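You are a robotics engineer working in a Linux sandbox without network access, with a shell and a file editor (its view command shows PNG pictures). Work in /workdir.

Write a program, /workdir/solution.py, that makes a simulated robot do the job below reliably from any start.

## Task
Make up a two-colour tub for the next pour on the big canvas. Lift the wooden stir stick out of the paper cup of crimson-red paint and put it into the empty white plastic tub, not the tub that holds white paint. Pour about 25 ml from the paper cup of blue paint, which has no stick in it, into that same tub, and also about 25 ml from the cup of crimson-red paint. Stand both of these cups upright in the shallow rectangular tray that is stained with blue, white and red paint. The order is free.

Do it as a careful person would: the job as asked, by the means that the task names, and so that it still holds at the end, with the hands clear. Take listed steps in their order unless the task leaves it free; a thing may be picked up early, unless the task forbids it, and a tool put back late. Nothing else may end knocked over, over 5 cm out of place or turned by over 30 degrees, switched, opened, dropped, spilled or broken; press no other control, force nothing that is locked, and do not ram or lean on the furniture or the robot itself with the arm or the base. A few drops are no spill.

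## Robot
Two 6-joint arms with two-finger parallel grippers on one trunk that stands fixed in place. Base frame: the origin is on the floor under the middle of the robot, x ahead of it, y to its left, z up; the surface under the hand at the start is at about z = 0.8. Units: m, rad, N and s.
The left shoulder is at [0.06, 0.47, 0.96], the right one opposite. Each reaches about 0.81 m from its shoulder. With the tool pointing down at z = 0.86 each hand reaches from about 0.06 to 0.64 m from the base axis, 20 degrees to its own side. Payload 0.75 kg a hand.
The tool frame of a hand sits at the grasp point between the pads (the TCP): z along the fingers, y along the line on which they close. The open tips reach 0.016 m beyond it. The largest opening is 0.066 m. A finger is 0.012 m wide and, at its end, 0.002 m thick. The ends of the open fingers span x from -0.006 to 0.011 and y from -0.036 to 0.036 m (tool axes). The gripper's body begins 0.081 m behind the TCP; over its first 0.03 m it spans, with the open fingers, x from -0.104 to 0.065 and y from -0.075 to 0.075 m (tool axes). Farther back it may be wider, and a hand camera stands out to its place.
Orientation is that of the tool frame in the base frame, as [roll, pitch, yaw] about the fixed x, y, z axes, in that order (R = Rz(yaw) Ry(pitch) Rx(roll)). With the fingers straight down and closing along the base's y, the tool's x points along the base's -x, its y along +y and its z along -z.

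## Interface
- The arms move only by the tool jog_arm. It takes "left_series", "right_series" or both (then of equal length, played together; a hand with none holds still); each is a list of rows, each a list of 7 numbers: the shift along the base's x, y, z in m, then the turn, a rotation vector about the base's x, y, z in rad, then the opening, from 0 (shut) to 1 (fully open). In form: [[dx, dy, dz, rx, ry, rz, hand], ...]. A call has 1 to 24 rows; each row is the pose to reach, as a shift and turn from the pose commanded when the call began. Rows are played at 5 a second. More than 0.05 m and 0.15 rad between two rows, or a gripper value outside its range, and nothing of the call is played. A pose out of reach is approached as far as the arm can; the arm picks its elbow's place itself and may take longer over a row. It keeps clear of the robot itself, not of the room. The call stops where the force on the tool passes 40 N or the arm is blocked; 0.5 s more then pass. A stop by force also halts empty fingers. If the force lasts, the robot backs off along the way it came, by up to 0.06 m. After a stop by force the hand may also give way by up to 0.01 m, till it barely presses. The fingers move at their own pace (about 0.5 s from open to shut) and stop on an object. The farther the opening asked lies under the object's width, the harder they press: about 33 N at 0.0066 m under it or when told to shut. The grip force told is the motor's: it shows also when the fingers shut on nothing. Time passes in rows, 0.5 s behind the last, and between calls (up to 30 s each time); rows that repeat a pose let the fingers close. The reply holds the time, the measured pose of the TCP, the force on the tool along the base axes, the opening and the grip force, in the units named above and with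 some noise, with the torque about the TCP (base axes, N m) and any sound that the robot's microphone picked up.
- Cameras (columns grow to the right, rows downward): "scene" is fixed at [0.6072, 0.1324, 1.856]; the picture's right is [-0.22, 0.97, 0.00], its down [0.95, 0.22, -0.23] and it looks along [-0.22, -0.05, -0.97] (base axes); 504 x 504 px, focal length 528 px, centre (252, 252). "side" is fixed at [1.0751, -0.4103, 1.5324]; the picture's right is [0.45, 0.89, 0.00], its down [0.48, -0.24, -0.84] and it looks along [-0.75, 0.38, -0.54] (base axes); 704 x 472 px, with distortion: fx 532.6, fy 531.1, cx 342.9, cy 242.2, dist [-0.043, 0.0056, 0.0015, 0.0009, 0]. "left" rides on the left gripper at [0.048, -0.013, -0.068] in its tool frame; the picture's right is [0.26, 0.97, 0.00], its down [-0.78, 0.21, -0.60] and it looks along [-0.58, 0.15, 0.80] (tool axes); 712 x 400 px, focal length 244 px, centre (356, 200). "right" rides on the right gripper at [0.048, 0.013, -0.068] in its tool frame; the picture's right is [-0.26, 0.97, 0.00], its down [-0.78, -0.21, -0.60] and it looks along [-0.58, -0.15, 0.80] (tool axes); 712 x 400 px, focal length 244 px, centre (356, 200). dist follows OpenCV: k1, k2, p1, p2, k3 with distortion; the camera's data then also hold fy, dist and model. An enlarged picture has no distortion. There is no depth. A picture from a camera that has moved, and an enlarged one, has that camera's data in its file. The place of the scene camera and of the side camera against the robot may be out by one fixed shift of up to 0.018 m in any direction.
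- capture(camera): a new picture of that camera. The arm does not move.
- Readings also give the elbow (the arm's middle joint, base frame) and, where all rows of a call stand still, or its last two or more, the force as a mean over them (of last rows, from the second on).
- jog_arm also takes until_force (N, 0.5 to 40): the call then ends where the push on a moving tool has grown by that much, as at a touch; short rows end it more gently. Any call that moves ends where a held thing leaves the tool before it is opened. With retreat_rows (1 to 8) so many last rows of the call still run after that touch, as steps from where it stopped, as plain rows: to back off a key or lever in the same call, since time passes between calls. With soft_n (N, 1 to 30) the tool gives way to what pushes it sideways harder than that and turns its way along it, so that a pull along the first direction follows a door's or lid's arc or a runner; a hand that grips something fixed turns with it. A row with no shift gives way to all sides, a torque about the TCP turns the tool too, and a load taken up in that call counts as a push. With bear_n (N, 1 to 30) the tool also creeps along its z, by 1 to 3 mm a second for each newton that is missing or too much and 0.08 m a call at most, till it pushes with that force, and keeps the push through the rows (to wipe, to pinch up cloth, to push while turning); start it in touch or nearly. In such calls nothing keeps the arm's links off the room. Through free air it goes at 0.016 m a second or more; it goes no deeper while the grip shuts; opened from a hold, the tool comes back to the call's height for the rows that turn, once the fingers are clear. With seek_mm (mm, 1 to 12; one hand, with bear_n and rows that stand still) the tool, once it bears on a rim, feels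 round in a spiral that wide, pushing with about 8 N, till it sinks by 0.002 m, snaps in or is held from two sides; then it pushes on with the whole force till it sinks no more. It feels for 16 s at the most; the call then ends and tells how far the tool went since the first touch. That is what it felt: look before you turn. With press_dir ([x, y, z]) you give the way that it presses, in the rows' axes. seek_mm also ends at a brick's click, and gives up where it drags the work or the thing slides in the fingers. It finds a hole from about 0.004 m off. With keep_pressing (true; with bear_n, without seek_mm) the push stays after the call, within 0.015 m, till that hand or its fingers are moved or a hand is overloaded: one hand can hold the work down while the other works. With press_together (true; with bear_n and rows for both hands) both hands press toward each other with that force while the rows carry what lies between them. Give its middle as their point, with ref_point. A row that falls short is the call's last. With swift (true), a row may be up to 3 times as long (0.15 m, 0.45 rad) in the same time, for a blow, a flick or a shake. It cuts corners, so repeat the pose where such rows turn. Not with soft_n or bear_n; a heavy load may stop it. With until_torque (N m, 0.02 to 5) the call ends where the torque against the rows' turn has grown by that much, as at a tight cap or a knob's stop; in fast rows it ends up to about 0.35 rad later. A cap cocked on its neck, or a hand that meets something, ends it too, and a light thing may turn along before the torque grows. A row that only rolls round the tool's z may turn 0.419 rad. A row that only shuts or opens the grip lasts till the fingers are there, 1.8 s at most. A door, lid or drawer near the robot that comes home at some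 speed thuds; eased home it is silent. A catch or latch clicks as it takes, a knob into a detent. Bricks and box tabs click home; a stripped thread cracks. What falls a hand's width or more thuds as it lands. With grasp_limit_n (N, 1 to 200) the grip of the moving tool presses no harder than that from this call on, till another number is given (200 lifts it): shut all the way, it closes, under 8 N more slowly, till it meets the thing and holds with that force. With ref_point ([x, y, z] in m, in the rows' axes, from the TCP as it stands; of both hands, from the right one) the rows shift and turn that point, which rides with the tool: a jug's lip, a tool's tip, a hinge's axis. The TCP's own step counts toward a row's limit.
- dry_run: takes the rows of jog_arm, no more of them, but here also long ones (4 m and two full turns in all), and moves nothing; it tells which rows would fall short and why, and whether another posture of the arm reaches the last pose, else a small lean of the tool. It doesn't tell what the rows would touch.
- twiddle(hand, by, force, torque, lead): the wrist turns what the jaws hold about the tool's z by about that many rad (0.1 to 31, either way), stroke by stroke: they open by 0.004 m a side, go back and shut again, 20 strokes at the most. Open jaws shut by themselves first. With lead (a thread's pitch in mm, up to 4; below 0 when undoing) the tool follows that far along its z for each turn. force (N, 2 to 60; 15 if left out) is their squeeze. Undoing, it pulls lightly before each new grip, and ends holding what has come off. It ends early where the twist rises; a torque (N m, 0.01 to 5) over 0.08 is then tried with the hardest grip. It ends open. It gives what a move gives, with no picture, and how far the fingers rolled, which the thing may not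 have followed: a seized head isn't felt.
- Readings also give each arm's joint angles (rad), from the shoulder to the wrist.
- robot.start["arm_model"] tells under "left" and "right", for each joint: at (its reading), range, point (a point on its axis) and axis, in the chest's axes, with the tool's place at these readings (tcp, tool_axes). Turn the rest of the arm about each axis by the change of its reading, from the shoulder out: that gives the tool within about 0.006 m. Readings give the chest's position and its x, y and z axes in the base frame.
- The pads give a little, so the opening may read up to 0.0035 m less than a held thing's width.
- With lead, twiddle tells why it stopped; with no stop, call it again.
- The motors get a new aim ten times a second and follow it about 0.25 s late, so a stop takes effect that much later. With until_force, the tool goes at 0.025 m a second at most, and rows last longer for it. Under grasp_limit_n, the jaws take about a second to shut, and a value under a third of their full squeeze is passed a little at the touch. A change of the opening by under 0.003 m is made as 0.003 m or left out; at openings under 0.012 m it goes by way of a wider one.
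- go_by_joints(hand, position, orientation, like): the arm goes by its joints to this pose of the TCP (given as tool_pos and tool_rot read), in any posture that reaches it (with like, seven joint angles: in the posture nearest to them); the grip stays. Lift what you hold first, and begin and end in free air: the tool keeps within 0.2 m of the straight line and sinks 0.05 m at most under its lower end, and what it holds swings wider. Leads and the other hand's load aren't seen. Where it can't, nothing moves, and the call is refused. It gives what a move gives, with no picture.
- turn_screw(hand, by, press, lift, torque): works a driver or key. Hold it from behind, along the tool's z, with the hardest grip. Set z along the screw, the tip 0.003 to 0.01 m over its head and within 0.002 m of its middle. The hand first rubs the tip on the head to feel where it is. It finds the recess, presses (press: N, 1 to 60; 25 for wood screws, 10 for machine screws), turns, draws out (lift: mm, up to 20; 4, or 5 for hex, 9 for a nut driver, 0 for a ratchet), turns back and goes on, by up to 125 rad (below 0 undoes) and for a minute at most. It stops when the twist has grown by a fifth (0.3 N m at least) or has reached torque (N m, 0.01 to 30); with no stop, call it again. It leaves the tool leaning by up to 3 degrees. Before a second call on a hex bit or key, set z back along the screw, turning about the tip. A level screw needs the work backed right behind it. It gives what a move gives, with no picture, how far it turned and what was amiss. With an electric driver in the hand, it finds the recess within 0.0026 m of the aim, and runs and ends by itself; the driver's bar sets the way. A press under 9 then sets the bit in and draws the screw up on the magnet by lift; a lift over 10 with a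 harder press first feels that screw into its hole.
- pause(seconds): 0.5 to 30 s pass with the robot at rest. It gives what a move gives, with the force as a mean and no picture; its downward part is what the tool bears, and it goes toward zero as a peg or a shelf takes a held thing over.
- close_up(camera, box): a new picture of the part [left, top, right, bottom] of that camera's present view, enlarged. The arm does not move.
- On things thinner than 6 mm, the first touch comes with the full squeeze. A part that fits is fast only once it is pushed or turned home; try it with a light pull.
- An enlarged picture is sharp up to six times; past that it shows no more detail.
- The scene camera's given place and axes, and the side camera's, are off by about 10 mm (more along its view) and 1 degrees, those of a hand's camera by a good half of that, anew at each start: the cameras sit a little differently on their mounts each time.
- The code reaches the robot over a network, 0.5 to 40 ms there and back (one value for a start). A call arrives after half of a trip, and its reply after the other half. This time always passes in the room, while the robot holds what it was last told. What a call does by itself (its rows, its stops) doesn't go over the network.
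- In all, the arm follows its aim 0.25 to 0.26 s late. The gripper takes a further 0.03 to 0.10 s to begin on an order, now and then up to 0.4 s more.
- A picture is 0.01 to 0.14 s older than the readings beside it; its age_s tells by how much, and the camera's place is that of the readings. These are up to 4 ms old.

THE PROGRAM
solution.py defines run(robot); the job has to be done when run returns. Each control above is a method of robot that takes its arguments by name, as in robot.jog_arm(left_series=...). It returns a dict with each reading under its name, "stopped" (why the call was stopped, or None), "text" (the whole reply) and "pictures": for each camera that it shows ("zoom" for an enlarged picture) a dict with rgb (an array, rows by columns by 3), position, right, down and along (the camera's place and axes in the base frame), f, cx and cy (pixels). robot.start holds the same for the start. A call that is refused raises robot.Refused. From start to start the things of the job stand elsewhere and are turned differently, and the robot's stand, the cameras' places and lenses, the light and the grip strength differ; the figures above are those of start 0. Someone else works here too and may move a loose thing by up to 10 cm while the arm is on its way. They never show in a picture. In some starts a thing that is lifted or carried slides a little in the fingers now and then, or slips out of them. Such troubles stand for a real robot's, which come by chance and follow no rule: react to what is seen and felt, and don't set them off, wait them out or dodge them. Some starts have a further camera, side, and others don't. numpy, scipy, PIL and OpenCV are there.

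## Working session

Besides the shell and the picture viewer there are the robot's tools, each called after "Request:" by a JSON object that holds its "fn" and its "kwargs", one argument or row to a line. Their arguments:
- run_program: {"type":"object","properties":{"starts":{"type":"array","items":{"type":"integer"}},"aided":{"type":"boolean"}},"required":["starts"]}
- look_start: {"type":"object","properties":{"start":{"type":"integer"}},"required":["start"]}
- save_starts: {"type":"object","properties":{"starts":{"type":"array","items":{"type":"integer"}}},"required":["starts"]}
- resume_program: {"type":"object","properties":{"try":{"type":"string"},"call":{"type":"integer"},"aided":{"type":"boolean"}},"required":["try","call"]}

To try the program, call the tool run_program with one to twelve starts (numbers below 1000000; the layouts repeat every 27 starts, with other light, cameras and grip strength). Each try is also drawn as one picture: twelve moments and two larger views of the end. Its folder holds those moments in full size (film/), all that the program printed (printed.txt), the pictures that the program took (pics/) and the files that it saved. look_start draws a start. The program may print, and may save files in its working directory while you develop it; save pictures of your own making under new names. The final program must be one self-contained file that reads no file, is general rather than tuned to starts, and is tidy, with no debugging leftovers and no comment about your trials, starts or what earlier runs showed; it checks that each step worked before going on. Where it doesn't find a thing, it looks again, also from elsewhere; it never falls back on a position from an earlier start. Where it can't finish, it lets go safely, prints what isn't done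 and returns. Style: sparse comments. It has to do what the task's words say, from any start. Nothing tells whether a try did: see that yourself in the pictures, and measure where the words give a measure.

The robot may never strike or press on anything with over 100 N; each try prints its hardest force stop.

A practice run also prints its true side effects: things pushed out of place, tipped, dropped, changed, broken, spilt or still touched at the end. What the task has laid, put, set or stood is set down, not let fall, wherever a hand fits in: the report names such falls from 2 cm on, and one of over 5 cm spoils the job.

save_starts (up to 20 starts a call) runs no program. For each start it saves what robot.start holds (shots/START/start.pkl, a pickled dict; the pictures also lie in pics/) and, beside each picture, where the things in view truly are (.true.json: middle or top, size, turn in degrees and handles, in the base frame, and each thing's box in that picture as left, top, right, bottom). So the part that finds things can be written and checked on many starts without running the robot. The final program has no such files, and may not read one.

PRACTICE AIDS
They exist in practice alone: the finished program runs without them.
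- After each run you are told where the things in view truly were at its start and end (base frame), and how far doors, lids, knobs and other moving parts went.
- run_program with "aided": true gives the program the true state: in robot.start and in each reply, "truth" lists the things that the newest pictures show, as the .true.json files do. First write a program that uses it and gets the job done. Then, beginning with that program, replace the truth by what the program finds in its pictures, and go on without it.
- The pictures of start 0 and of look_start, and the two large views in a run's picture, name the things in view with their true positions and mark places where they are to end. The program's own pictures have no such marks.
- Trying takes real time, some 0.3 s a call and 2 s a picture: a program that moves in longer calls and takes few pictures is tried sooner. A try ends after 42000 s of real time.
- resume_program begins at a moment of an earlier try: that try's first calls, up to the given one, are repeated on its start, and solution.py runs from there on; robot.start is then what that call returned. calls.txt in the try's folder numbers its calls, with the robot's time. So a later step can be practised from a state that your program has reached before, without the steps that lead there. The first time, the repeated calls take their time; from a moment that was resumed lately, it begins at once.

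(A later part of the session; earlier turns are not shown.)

View /workdir/m1.png

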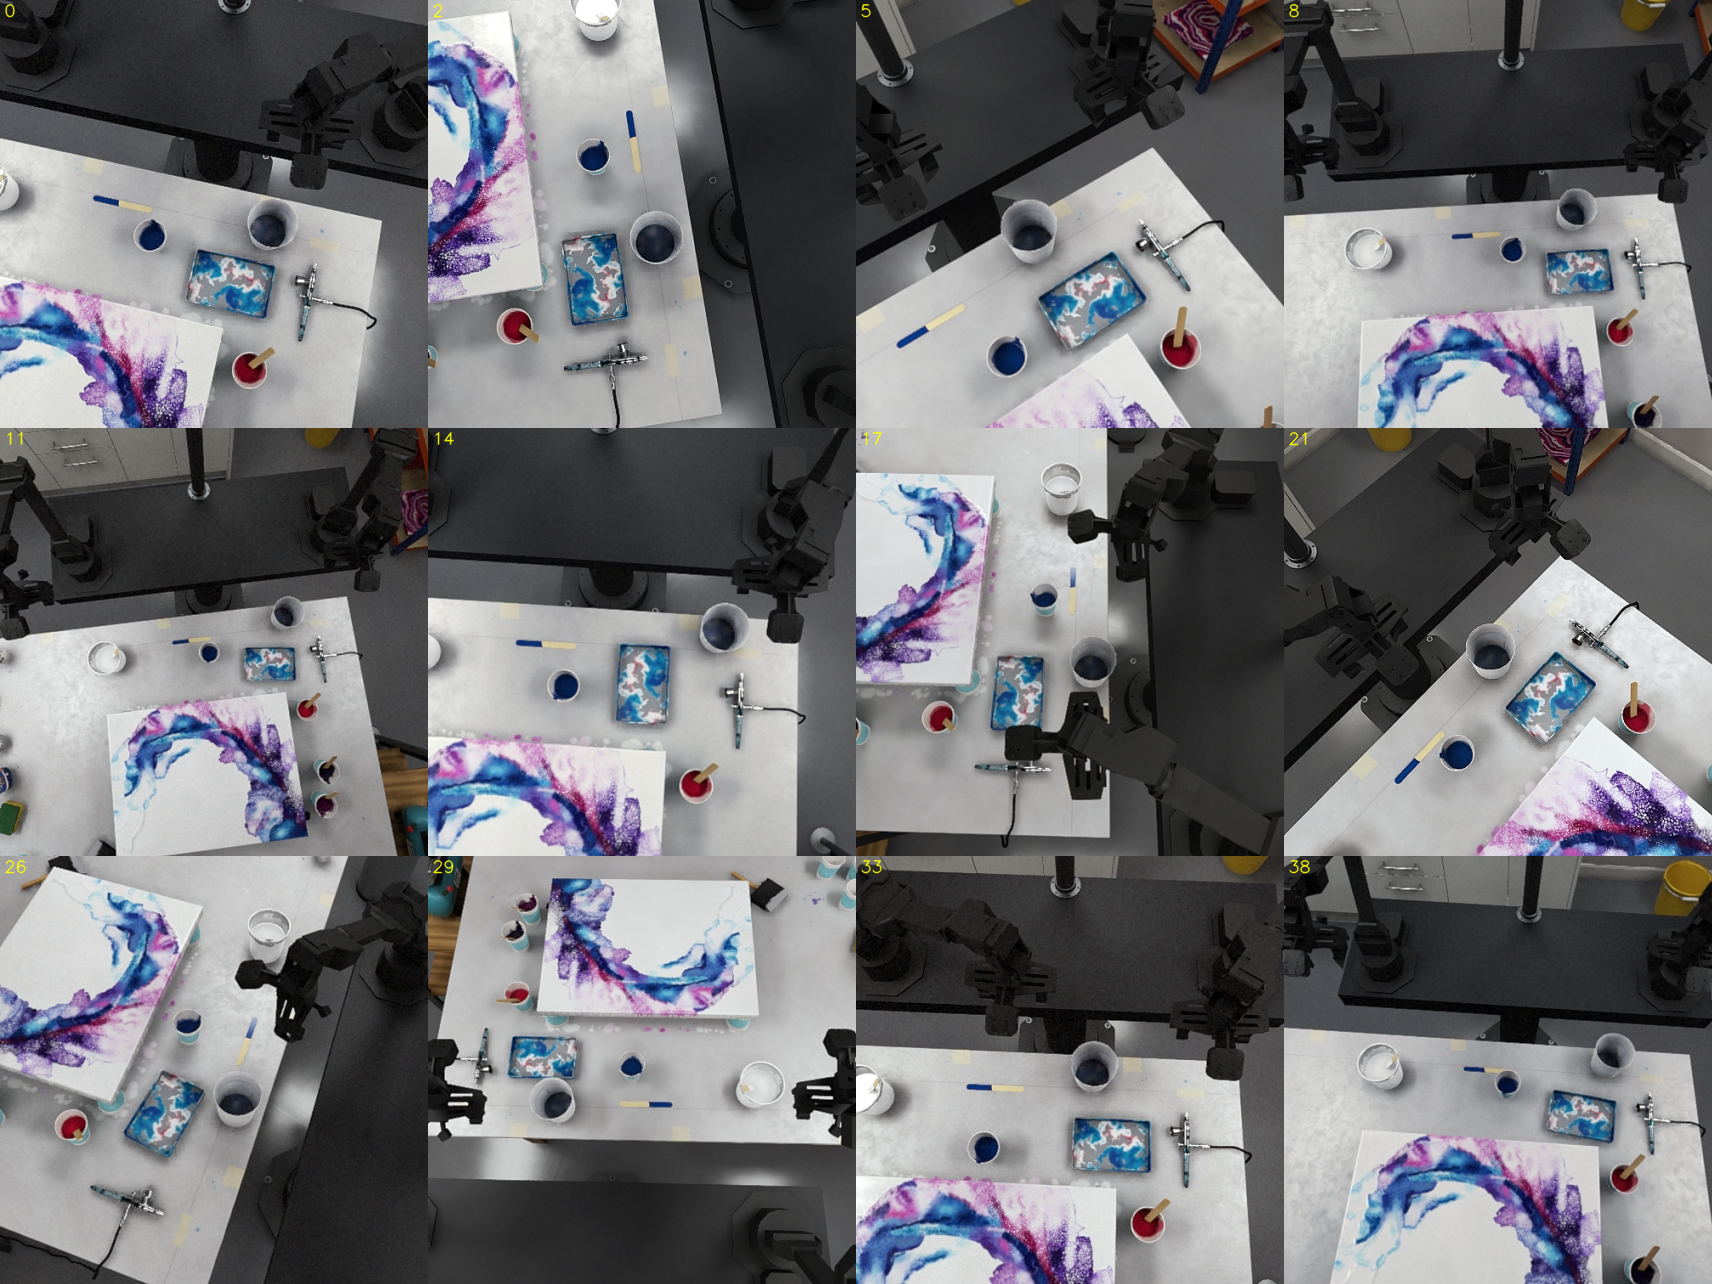

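```bash
cd /workdir; ls; ls dev runs; cat dev/p1_base.py dev/dbg.py dev/p2_arm.py
```

```text
dev
lay.py
m1.png
m2.png
mont.py
pics
runs
shots
solution.py
start0
dev:
arm0.py
base.py
data.py
dbg.py
ds.py
e1.py
e2.py
e3.py
e4.py
e5.py
env.py
p1_base.py
p2_arm.py
p3_plan.py
p4_view.py
p5_find.py
t1.py
t2.py
t_fing.py
t_pour.py
t_rim.py

runs:
003_start0
004_start0
005_start0
005_start2
005_start7
006_start0
006_start2
007_start0
007_start4
008_start0
008_start4
009_start4
010_start1
010_start3
010_start5
010_start6
"""Two-colour tub: stick into the empty tub, 25 ml each of blue and crimson, both cups into the tray.

A cup is wider than the jaws, so it is pinched by its wall with the hand camera looking into it.
The amount poured is measured from the paint's edge on the cup's wall.
"""
import math
from dataclasses import dataclass

import cv2
import numpy as np
from scipy.optimize import brentq, least_squares
from scipy.spatial.transform import Rotation

TABLE = 0.8
CUP_HEIGHT, CUP_RIM, CUP_FOOT = 0.078, 0.0355, 0.025
TUB_HEIGHT, TUB_RIM = 0.108, 0.0535
TRAY_SIZE, TRAY_HEIGHT, TRAY_FLOOR = (0.19, 0.125), 0.022, 0.004
STICK_LENGTH, STICK_WIDTH = 0.15, 0.015
CANVAS_SIZE, CANVAS_HEIGHT = (0.61, 0.457), 0.108
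DOSE = 25.0

UP = np.array([0.0, 0.0, 1.0])


class Trouble(Exception):
    """A step did not work out."""


# ---------------------------------------------------------------- geometry

def rx(a):
    c, s = math.cos(a), math.sin(a)
    return np.array([[1, 0, 0], [0, c, -s], [0, s, c]])


def ry(a):
    c, s = math.cos(a), math.sin(a)
    return np.array([[c, 0, s], [0, 1, 0], [-s, 0, c]])


def rz(a):
    c, s = math.cos(a), math.sin(a)
    return np.array([[c, -s, 0], [s, c, 0], [0, 0, 1]])


def rot(v):
    return cv2.Rodrigues(np.asarray(v, float))[0]


def rotvec(R):
    return Rotation.from_matrix(R).as_rotvec()


def norm(v):
    return float(np.linalg.norm(v))


def unit(v):
    return np.asarray(v, float) / norm(v)


def wrap(a):
    return (a + math.pi) % (2 * math.pi) - math.pi


def heading(v):
    return math.atan2(v[1], v[0])


def at_height(p, z):
    return np.array([p[0], p[1], z])


def align(a, b):
    """The least rotation that takes direction a to direction b."""
    c = np.cross(a, b)
    return rot(c / max(norm(c), 1e-12) * math.atan2(norm(c), np.dot(a, b)))


def circle(n):
    a = np.arange(n) * 2 * math.pi / n
    return np.stack([np.cos(a), np.sin(a), 0 * a], 1)


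@dataclass
class Pose:
    p: np.ndarray
    R: np.ndarray

    def __matmul__(self, other):
        return Pose(self.p + self.R @ other.p, self.R @ other.R)

    def inv(self):
        return Pose(-self.R.T @ self.p, self.R.T)

    def apply(self, points):
        return np.asarray(points) @ self.R.T + self.p

    def shifted(self, d):
        return Pose(self.p + d, self.R)


def tool_frame(azimuth, pitch, roll):
    """Fingers toward azimuth, pitched down; roll pi puts the hand camera on top."""
    return rz(azimuth) @ ry(pitch) @ rx(roll) @ ry(math.pi / 2)


import pickle
class DBG:
    pics=[]; joints=[]; truth={}; t=0; held=None; stage=''
    @classmethod
    def note(c,reply):
        c.t=reply.get('t',c.t)
        for t in reply.get('truth',[]) or []:
            o=c.truth.get(t['name'])
            if o and t['name']!=c.held and 'upturned' not in t['name'] and np.linalg.norm(np.array(o['centre'])-t['centre'])>0.008: c.log('MOVED',t['name'],o['centre'],o['yaw'],'->',t['centre'],t['yaw'],t.get('tilt'),c.stage)
            c.truth[t['name']]=t
    @classmethod
    def reply(c,arm,reply):
        c.note(reply)
        if hasattr(arm,'aim'): c.joints.append((arm.hand,arm.q.copy(),arm.aim.copy(),reply[arm.hand+'_contact_force'],arm.width,reply[arm.hand+'_finger_force']))
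        extra=[l for l in reply['text'].split('\n') if not l.startswith(('left_','right_','chest','t:','left joints','right joints'))]
        if extra: c.log('REPLY',extra)
    @classmethod
    def miss(c,arm,goal):
        d=(arm.pose.p-goal.p)*1000
        if norm(d)>4: c.log('miss',d.round(1),arm.friction[1:3])
    @classmethod
    def log(c,*a):
        np.set_printoptions(suppress=True,linewidth=220,precision=4)
        with open('log.txt','a') as f: print('%6.1f'%c.t,*a,file=f)
    @classmethod
    def pic(c,tag,reply,arm=None,**more):
        c.note(reply)
        name,p=next(iter(reply['pictures'].items())); p=dict(p)
        p['rgb']=cv2.imencode('.png',p['rgb'])[1].tobytes()
        d=dict(tag=tag,pic=p,t=c.t,truth=dict(c.truth),**more)
        if arm: d.update(hand=arm.hand,p=arm.reading.p,R=arm.reading.R,q=arm.q,width=arm.width,twist=arm.twist.copy())
        c.pics.append(d); c.stage=tag
    @classmethod
    def save(c,robot):
        st={k:v for k,v in robot.start.items()}
        pickle.dump(dict(pics=c.pics,joints=c.joints,start=st),open('data.pkl','wb'))

# ---------------------------------------------------------------- arms

JOINTS = [0, 1, 3, 4, 5, 6]


class Kinematics:
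    def __init__(self, start, hand):
        model = start["arm_model"][hand]
        points = np.array(model["point"])
        self.shoulder = np.array(start["chest position"]) + points[1]
        self.upper = norm(points[3] - points[1])
        self.fore = norm(points[5] - points[3])
        self.hand = norm(np.array(model["tcp"]) - points[5])
        self.sign = round(model["axis"][0][2])
        self.low, self.high = np.array(model["range"])[JOINTS].T
        elbow = rz(-self.sign * model["at"][0]) @ (points[3] - points[1])
        self.bend = math.atan2(elbow[0], elbow[2]) - model["at"][1]

    def forward(self, q):
        turn = rz(self.sign * q[0])
        fore = turn @ ry(q[1] + q[2] - math.pi / 2)
        wrist = self.shoulder + turn @ ry(q[1] + self.bend)[:, 2] * self.upper + fore[:, 0] * self.fore
        R = fore @ rx(self.sign * q[3]) @ tool_frame(0, q[4], self.sign * q[5])
        return Pose(wrist + R[:, 2] * self.hand, R)

    def inverse(self, pose):
        """Joint angles with the wrist bent down, well away from stops and singular postures."""
        w = pose.p - pose.R[:, 2] * self.hand - self.shoulder
        c = (w @ w - self.upper ** 2 - self.fore ** 2) / (2 * self.upper * self.fore)
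        if not -1 < c < math.cos(0.4):
            return None
        knee, azimuth = math.acos(c), heading(w)
        lean = math.atan2(math.hypot(w[0], w[1]), w[2]) - math.atan2(
            self.fore * math.sin(knee), self.upper + self.fore * c)
        M = (rz(azimuth) @ ry(lean + knee - math.pi / 2)).T @ pose.R @ ry(-math.pi / 2)
        q = np.array([self.sign * azimuth, lean - self.bend, knee + self.bend,
                      self.sign * math.atan2(M[1, 0], -M[2, 0]), math.acos(np.clip(M[0, 0], -1, 1)),
                      self.sign * math.atan2(M[0, 1], M[0, 2])])
        ok = q[4] > 0.15 and np.all(q > self.low + 0.03) and np.all(q < self.high - 0.03)
        return q if ok else None

    def ease(self, q):
        """How far a posture is from the arm's limits: 1 is comfortable, 0 barely usable."""
        if q is None:
            return -1.0
        stops = min(np.min(q - self.low), np.min(self.high - q))
        return min(1.0, (q[2] - self.bend - 0.5) / 0.4, (q[4] - 0.3) / 0.3, (stops - 0.12) / 0.2,
                   (2.2 - abs(q[3])) / 0.4)


class Arm:
    def __init__(self, robot, hand):
        self.robot, self.hand = robot, hand
        self.kin = Kinematics(robot.start, hand)
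        self.side = -self.kin.sign
        self.twist = np.zeros(3)
        self.opening = 1.0
        self.read(robot.start)
        self.friction = np.ones(6)
        self.aim, self.play = self.q.copy(), self.band(self.q) / 2

    def read(self, reply):
        self.q = np.array(reply[self.hand + "_joint angles"])[JOINTS]
        self.width = reply[self.hand + "_gripper_width"]
        self.reading = Pose(np.array(reply[self.hand + "_tool_pos"]),
                            Rotation.from_euler("xyz", reply[self.hand + "_tool_rot"]).as_matrix())
        DBG.reply(self, reply)  #D

    @property
    def pose(self):
        """The reading, corrected by the twist that the hand camera has revealed."""
        return Pose(self.reading.p, self.reading.R @ rot(self.twist))

    def solve(self, pose):
        return self.kin.inverse(Pose(pose.p, pose.R @ rot(-self.twist)))

    def pose_at(self, q):
        return self.kin.forward(q) @ Pose(np.zeros(3), rot(self.twist))

    def ease(self, pose):
        return self.kin.ease(self.solve(pose))

    def band(self, q):
        """How far each joint's aim must turn back before friction lets the joint follow."""
        tool = self.kin.forward(q)
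        reach = norm((tool.p - tool.R[:, 2] * 0.15 - self.kin.shoulder)[:2])
        return self.friction * np.array([0.005, 0.012 + 0.055 * reach, 0.013, 0.004, 0.005, 0.005])

    def send(self, aims, **options):
        origin, band = self.kin.forward(self.aim), self.band(aims[-1])
        rows, play = [], self.play
        for last, aim in zip([self.aim] + aims, aims):
            pose = self.kin.forward(aim)
            rows.append([*(pose.p - origin.p).tolist(), *rotvec(pose.R @ origin.R.T).tolist(), self.opening])
            play = np.clip(play - (aim - last), 0, self.band(aim))
        change = aims[-1] - self.aim
        expected = self.q + change + play - self.play
        reply = self.robot.jog_arm(**{self.hand + "_series": rows}, **options)
        self.read(reply)
        if reply["stopped"]:
            self.aim, self.play = self.q.copy(), band / 2
            raise Trouble(f"the {self.hand} arm was stopped: {reply['stopped']}")
        for joint in (1, 2):
            crossed = (play - self.play)[joint] / band[joint]
            if abs(crossed) > 0.7 and np.abs(change).max() < 0.25:
                surprise = (self.q - expected)[joint] * np.sign(crossed) / band[joint]
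                self.friction[joint] = np.clip(self.friction[joint] * (1 + 0.6 * surprise), 0.5, 2)
        self.aim, self.play = aims[-1], play

    def follow(self, path):
        """Play joint postures, leading each joint across its friction band."""
        offset = self.q - self.aim - self.play
        play, last, aims = self.play, self.q, [self.aim]
        for i, q in enumerate(path):
            ahead = path[min(i + 2, len(path) - 1)] - last
            goal = np.where(ahead > 0.002, 0, np.where(ahead < -0.002, self.band(q), play))
            play = goal if i == len(path) - 1 else play + np.clip(goal - play, -0.025, 0.025)
            last = q
            aims += self.split(aims[-1], q - offset - play)
        rows = aims[1:]
        for part in np.array_split(np.array(rows), math.ceil(len(rows) / 24)):
            self.send(list(part))

    def split(self, a, b):
        A, B = self.kin.forward(a), self.kin.forward(b)
        n = max(1, math.ceil(max(norm(B.p - A.p) / 0.042, norm(rotvec(B.R @ A.R.T)) / 0.135)))
        return [a + (b - a) * k / n for k in range(1, n + 1)]

    def postures(self, poses):
        path = [self.solve(pose) for pose in poses]
        if any(q is None for q in path) or np.abs(np.diff([self.q] + path, axis=0)).max() > 0.6:
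            raise Trouble(f"the {self.hand} arm cannot follow this path")
        return path

    def glide(self, goal, step=0.015):
        self.follow(self.postures(straight(self.pose, goal, step)))

    def settle(self, goal, within=0.002):
        """Nudge the aim until the readings agree with the goal."""
        q = self.postures([goal])[0]
        for _ in range(6):
            if norm(self.pose.p - goal.p) < within and norm(rotvec(self.pose.R @ goal.R.T)) < 0.025:
                return
            self.follow([(self.q + q) / 2, q])

    def reach(self, goal, step=0.015, within=0.002):
        self.glide(goal, step)
        self.settle(goal, within)
        DBG.miss(self, goal)  #D

    def swing(self, q, pace=1.0):
        """Move by the joints."""
        far = max(norm(self.kin.forward(q).p - self.reading.p) / 0.03, np.abs(q - self.q).max() / 0.1)
        self.follow([self.q + (q - self.q) * s for s in eased(far / pace)])

    def park(self):
        self.swing(np.array([-0.3, -0.3, 1.5, 0.0, 1.8, 1.2]))

    def grip(self, opening, force=None, rows=3):
        self.opening = opening
        self.send([self.aim] * rows, **({"grasp_limit_n": force} if force else {}))

    def wait(self, seconds):
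        self.read(self.robot.pause(seconds=seconds))


def eased(steps):
    """Fractions of a move that starts and ends gently."""
    n = max(2, math.ceil(steps * 1.3))
    s = np.arange(1, n + 1) / n
    return s - 0.6 * np.sin(2 * math.pi * s) / (2 * math.pi)


def straight(a, b, step):
    turn = rotvec(b.R @ a.R.T)
    return [Pose(a.p + (b.p - a.p) * s, rot(turn * s) @ a.R)
            for s in eased(max(norm(b.p - a.p) / step, norm(turn) / (4 * step)))]
```

```bash
cd /workdir; cat dev/p3_plan.py dev/p4_view.py
```

```text
# ---------------------------------------------------------------- planning

CARRY_HEIGHT = TABLE + 0.215
PINCH_OPENING = 0.5
TAPER = math.atan2(CUP_RIM - CUP_FOOT, CUP_HEIGHT)
CUP_POINTS = np.vstack([circle(12) * CUP_RIM, circle(12) * (CUP_RIM + CUP_FOOT) / 2 - UP * CUP_HEIGHT / 2,
                        circle(12) * CUP_FOOT - UP * CUP_HEIGHT])


def lattice(xs, ys, zs):
    return np.array([(x, y, z) for x in xs for y in ys for z in zs])


BODY_POINTS = np.vstack([
    lattice((-0.022, 0.025), np.linspace(-0.075, 0.075, 7), (-0.078, -0.11)),
    lattice((-0.106, -0.083, -0.06), (-0.022, 0.022), (-0.095, -0.135)),
    lattice((0.04, 0.065), (-0.025, 0.025), (-0.065, -0.09)),
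    lattice((-0.035, 0.035), (-0.035, 0.035), (-0.14, -0.17, -0.2, -0.23))])


def hand_points(width):
    sections = ((0.016, -0.006, 0.011, 0.003), (-0.005, -0.011, 0.015, 0.012),
                (-0.03, -0.018, 0.021, 0.024), (-0.055, -0.024, 0.026, 0.033))
    fingers = [(x, s * (width / 2 + y), z) for z, x0, x1, thick in sections
               for x in (x0, x1) for y in (0, thick) for s in (-1, 1)]
    return np.vstack([BODY_POINTS, fingers])


@dataclass
class Solid:
    """An upright cylinder, or with half-sizes a rounded box, that stands on the table."""
    centre: np.ndarray
    top: float
    radius: float = 0.0
    half: tuple = (0.0, 0.0)
    yaw: float = 0.0

    def distance(self, points):
        d = np.abs((points[:, :2] - self.centre[:2]) @ rz(self.yaw)[:2, :2]) - self.half
        flat = np.linalg.norm(np.maximum(d, 0), axis=1) + np.minimum(d.max(1), 0) - self.radius
        over = points[:, 2] - self.top
        return np.hypot(np.maximum(flat, 0), np.maximum(over, 0)) + np.minimum(np.maximum(flat, over), 0)


def clearance(points, solids):
    return min([float(s.distance(points).min()) for s in solids] + [1.0])


def merit(arm, poses, solids, points):
    """Over 0 where all poses can be reached without touching anything; 1 where that is easy."""
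    ease = min(arm.ease(pose) for pose in poses)
    if ease < 0:
        return -1.0
    gap = clearance(np.vstack([pose.apply(points) for pose in poses]), solids)
    return min(0.3 + 0.7 * ease, (gap - 0.008) / 0.027)


def bearing(arm, p):
    return heading(p - arm.kin.shoulder)


def azimuths(arm, p):
    """Ways for the fingers to point at p that keep the wrist's roll on one side of its stop."""
    return bearing(arm, p) - arm.side * np.radians(np.arange(10, 131, 8))


def raised(arm, pose, z):
    """The pose at height z, drawn toward the shoulder as far as the reach demands."""
    inward = unit(at_height(arm.kin.shoulder - (pose.p - pose.R[:, 2] * arm.kin.hand), 0))
    for pull in np.arange(0, 0.15, 0.005):
        goal = Pose(at_height(pose.p, z) + inward * pull, pose.R)
        q = arm.solve(goal)
        if q is not None and q[2] - arm.kin.bend > 0.62:
            break
    return goal


def sweep(arm, a, b, step=0.02):
    """Poses from a to b round the shoulder, turning about the vertical so that a cup stays upright."""
    origin = at_height(arm.kin.shoulder, 0)
    polar = []
    for pose in (a, b):
        wrist = pose.p - pose.R[:, 2] * arm.kin.hand - origin
        polar.append(np.array([heading(wrist), norm(wrist[:2]), wrist[2],
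                               wrap(heading(pose.R[:, 1]) - heading(wrist) - math.pi / 2 - math.pi)]))
    change = polar[1] - polar[0]
    yaw = change[0] + change[3]
    rest = rotvec((rz(yaw) @ a.R).T @ b.R)
    poses = []
    for s in eased(max(norm(b.p - a.p) / step, abs(yaw) / (4 * step), norm(rest) / (4 * step))):
        azimuth, radius, z, _ = polar[0] + change * s
        R = rz(yaw * s) @ a.R @ rot(rest * s)
        poses.append(Pose(origin + rz(azimuth) @ [radius, 0, z] + R[:, 2] * arm.kin.hand, R))
    return poses


def pinch_hold(arm, pitch):
    """The tool in the cup's frame (origin amid the rim, x the way the fingers point).

    The finger reaches only so deep that it spans a short chord of the curved wall, amid the wall's
    nearest part; across a long chord the squeeze would twist the cup out of true.
    """
    c, s, slope = math.cos(pitch), math.sin(pitch), math.tan(pitch - 0.23)
    depth = min(0.027, (0.033 - 0.012 * s) * slope - 0.006 * c)
    ahead = (depth + 0.006 * c) / slope / 2
    R = tool_frame(0, pitch, math.pi)
    tcp = np.array([ahead, 0, -depth]) - R @ [0.0025, 0, 0.016]
    return Pose(np.array([0, -arm.side * 0.0325, 0]), rx(arm.side * TAPER)) @ Pose(tcp, R)


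def best(options):
    options = list(options)
    return max(options, key=lambda option: option[0]) if options else (-1.0, None)


def plan_stand(arm, hold, rim, solids):
    """Azimuth for taking up or setting down a cup whose rim's middle is at rim."""
    hand = hand_points(PINCH_OPENING * 0.066)
    load = np.vstack([hand, hold.inv().apply(CUP_POINTS)])
    options = []
    for azimuth in azimuths(arm, rim):
        low = Pose(rim, rz(azimuth)) @ hold
        score = merit(arm, [low, low.shifted(UP * 0.04)], solids, hand)
        if score > 0:
            way = straight(low.shifted(UP * 0.04), raised(arm, low, CARRY_HEIGHT), 0.06)
            score = min(score, 0.5 + merit(arm, way, solids, load))
        options.append((score - 0.05 * abs(azimuth - bearing(arm, rim) + arm.side * 0.5), azimuth))
    return best(options)


def pour_pose(arm, hold, tub, azimuth, tilt):
    """The tool's pose with the cup tilted and its lip over the tub, as low as is safe."""
    R = rz(azimuth) @ rx(-arm.side * tilt)
    lip = np.array([0, arm.side * CUP_RIM, 0])
    drop = -((CUP_POINTS - lip) @ R.T)[:, 2].min()
    target = tub - rz(azimuth)[:, 1] * arm.side * 0.006 + UP * (0.028 + drop)
    return Pose(target - R @ lip, R) @ hold


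def plan_pour(arm, hold, tub, solids):
    options = []
    for azimuth in azimuths(arm, tub):
        poses = [pour_pose(arm, hold, tub, azimuth, tilt) for tilt in np.radians([0, 20, 40, 60, 82])]
        score = merit(arm, poses, solids, hand_points(0.01))
        options.append((score - 0.05 * abs(azimuth - bearing(arm, tub) + arm.side * 0.5), azimuth))
    return best(options)


# ---------------------------------------------------------------- pictures

def camera_pose(picture):
    R = np.array([picture["right"], picture["down"], picture["along"]]).T
    return Pose(np.array(picture["position"]), Rotation.from_matrix(R).as_matrix())


class View:
    """A white-balanced picture and the pose of its camera."""

    def __init__(self, picture, pose=None):
        self.pose = pose or camera_pose(picture)
        self.f = np.array([picture["f"], picture.get("fy") or picture["f"]])
        self.centre = np.array([picture["cx"], picture["cy"]]) - 0.5
        rgb = picture["rgb"].astype(np.float32)
        if picture.get("dist") is not None:
            K = np.array([[self.f[0], 0, self.centre[0]], [0, self.f[1], self.centre[1]], [0, 0, 1]])
            rgb = cv2.undistort(rgb, K, np.array(picture["dist"], float))
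        grey = rgb.min(2)
        bright = rgb[::3, ::3][grey[::3, ::3] >= np.median(grey)] + 1
        cast = np.median(bright / bright.mean(1, keepdims=True), axis=0)
        self.rgb = rgb / (cast * np.percentile(bright.mean(1), 75)).astype(np.float32)
        self.clear = np.ones(grey.shape, np.float32)

    def project(self, points):
        local = (np.asarray(points, np.float32) - self.pose.p.astype(np.float32)) @ self.pose.R.astype(np.float32)
        return (local[..., :2] / np.maximum(local[..., 2:], 0.005) * self.f + self.centre).astype(np.float32)

    def onto(self, pixels, z):
        """Where the rays through these pixels meet the height z."""
        flat = (np.asarray(pixels) - self.centre) / self.f
        rays = np.concatenate([flat, np.ones_like(flat[..., :1])], -1) @ self.pose.R.T
        return self.pose.p + rays * (z - self.pose.p[2]) / rays[..., 2:]

    def scale(self, point):
        """Pixels per metre at this point."""
        return self.f[0] / max((point - self.pose.p) @ self.pose.R[:, 2], 0.01)

    def at(self, image, points):
        return lookup(image, self.project(points))

    def smooth(self, blur):
        return cv2.GaussianBlur(self.rgb, (0, 0), blur)

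    def colour(self, name, blur=0.8):
        """From 0 to 1: how much each pixel looks like red paint, blue paint, wood or shade."""
        r, g, b = cv2.split(self.smooth(blur))
        if name == "red":
            like = ramp((r - np.maximum(1.3 * g, b)) / (r + 0.03), 0.25, 0.5)
        elif name == "blue":
            like = ramp((b - np.maximum(1.3 * r, g)) / (b + 0.03), 0.25, 0.45)
        elif name == "wood":
            like = ramp((g - b) / (r + 0.1), 0.1, 0.2) * ramp((r - g) / (r + 0.1), 0.02, 0.08)
        else:
            like = ramp(g, 0.5, 0.3)
        return like * self.clear

    def edges(self, blur, faint=0.02, power=1.0):
        """Each pixel's edge direction as a doubled angle, of length 1 for a clear edge."""
        log = np.log(self.smooth(blur) + 0.15)
        gx, gy = (cv2.Sobel(log, -1, *order, scale=blur / 8) for order in ((1, 0), (0, 1)))
        xx, yy, xy = (gx * gx).mean(2), (gy * gy).mean(2), (gx * gy).mean(2)
        weight = self.clear / (xx + yy + faint ** 2) ** power
        return np.dstack([(yy - xx) * weight, -2 * xy * weight])


def ramp(value, zero, one):
    return np.clip((value - zero) / (one - zero), 0, 1)


def lookup(image, pixels):
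    return cv2.remap(image, pixels.astype(np.float32), None, cv2.INTER_LINEAR)


def tangents(pixels):
    t = np.gradient(pixels, axis=-2)
    return t / (np.linalg.norm(t, axis=-1, keepdims=True) + 1e-9)


def normals(pixels):
    return tangents(pixels)[..., ::-1] * [1, -1]


def traced(edges, pixels):
    """How well the picture's edges run along each curve, point by point."""
    t, e = tangents(pixels), lookup(edges, pixels)
    return e[..., 0] * (t[..., 0] ** 2 - t[..., 1] ** 2) + e[..., 1] * 2 * t[..., 0] * t[..., 1]


def search(score, middle, span, first=3000, rounds=7):
    """The parameters within middle ± span that score best, and their score."""
    random = np.random.default_rng(0)
    low, high = np.subtract(middle, span), np.add(middle, span)
    pool = np.vstack([middle, random.uniform(low, high, (first, len(low)))])
    values = np.concatenate([score(part) for part in np.array_split(pool, first // 4000 + 1)])
    step = np.array(span) * first ** (-1 / len(low)) * 2
    for _ in range(rounds):
        order = np.argsort(-values)[:30]
        pool, values = pool[order], values[order]
        mixed = pool[random.integers(30, size=(3, 500))]
        fresh = mixed[0] + 0.5 * (mixed[1] - mixed[2]) * random.random((500, 1))
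        fresh = np.clip(fresh + random.normal(size=fresh.shape) * step * random.random((500, 1)), low, high)
        pool, values = np.vstack([pool, fresh]), np.concatenate([values, score(fresh)])
        step = step * 0.7
    return pool[values.argmax()], float(values.max())


# ---------------------------------------------------------------- the hand cameras

def finger_outlines(width, back=0.9):
    """Outer edge, tip and inner edge of each finger in the tool frame, running clockwise in the picture."""
    tip = np.array([[0.0088, 0.002, 0.016], [0.0088, 0, 0.016], [-0.001, 0, 0.016]]) + [0, width / 2, 0]
    outer, inner = np.array([0.0061, 0.0129, -0.03]), np.array([-0.0108, 0.0029, -0.03])
    edges = [np.linspace(tip[0] + outer * back, tip[0] + outer * 0.1, 12),
             np.linspace(tip[1], tip[2], 8)[1:-1],
             np.linspace(tip[2] + inner * 0.1, tip[2] + inner * back, 12)]
    return [edge * [1, -1, 1] for edge in edges] + [edge[::-1] for edge in edges[::-1]]


def find_mount(picture, tool, width):
    """Where the hand camera really sits in the tool frame, from where it sees the fingers."""
    view = View(picture, tool.inv() @ camera_pose(picture))
    light = view.smooth(1.0).max(2)

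    def contrast(image, shifts, gap):
        steps = []
        for edge in finger_outlines(width):
            pixels = view.project(edge - shifts[:, None])
            out = normals(pixels) * gap
            steps.append(lookup(image, pixels + out) - lookup(image, pixels - out))
        return np.hstack(steps)

    log = np.log(light + 0.1)
    shift, quality = search(lambda s: np.tanh(contrast(log, s, 3) / 0.6).mean(1), np.zeros(3), [0.024] * 3, 12000)
    shift, _ = search(lambda s: np.sqrt(np.maximum(contrast(light, s, 0.7), 0)).mean(1), shift, [0.005] * 3, 1000)
    return view.pose.shifted(shift), quality


def hand_view(picture, tool, mount, width):
    """The hand camera's view with the fingers blanked out."""
    view = View(picture, mount)
    edges = [view.project(edge).astype(np.int32) for edge in finger_outlines(width, 1.6)]
    rgb = view.smooth(2.0)
    hidden = ((rgb.max(2) < 0.3) & (rgb.max(2) < 1.4 * rgb.min(2) + 0.02)).astype(np.uint8)
    hidden[:max(0, min(edges[1][0, 1], edges[4][-1, 1]))] = 0
    for finger in (edges[:3], edges[3:]):
        cv2.fillPoly(hidden, [np.vstack(finger)], 1)
    view.clear -= cv2.dilate(hidden, np.ones((9, 9), np.uint8))
    view.pose = tool @ mount
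    return view
```

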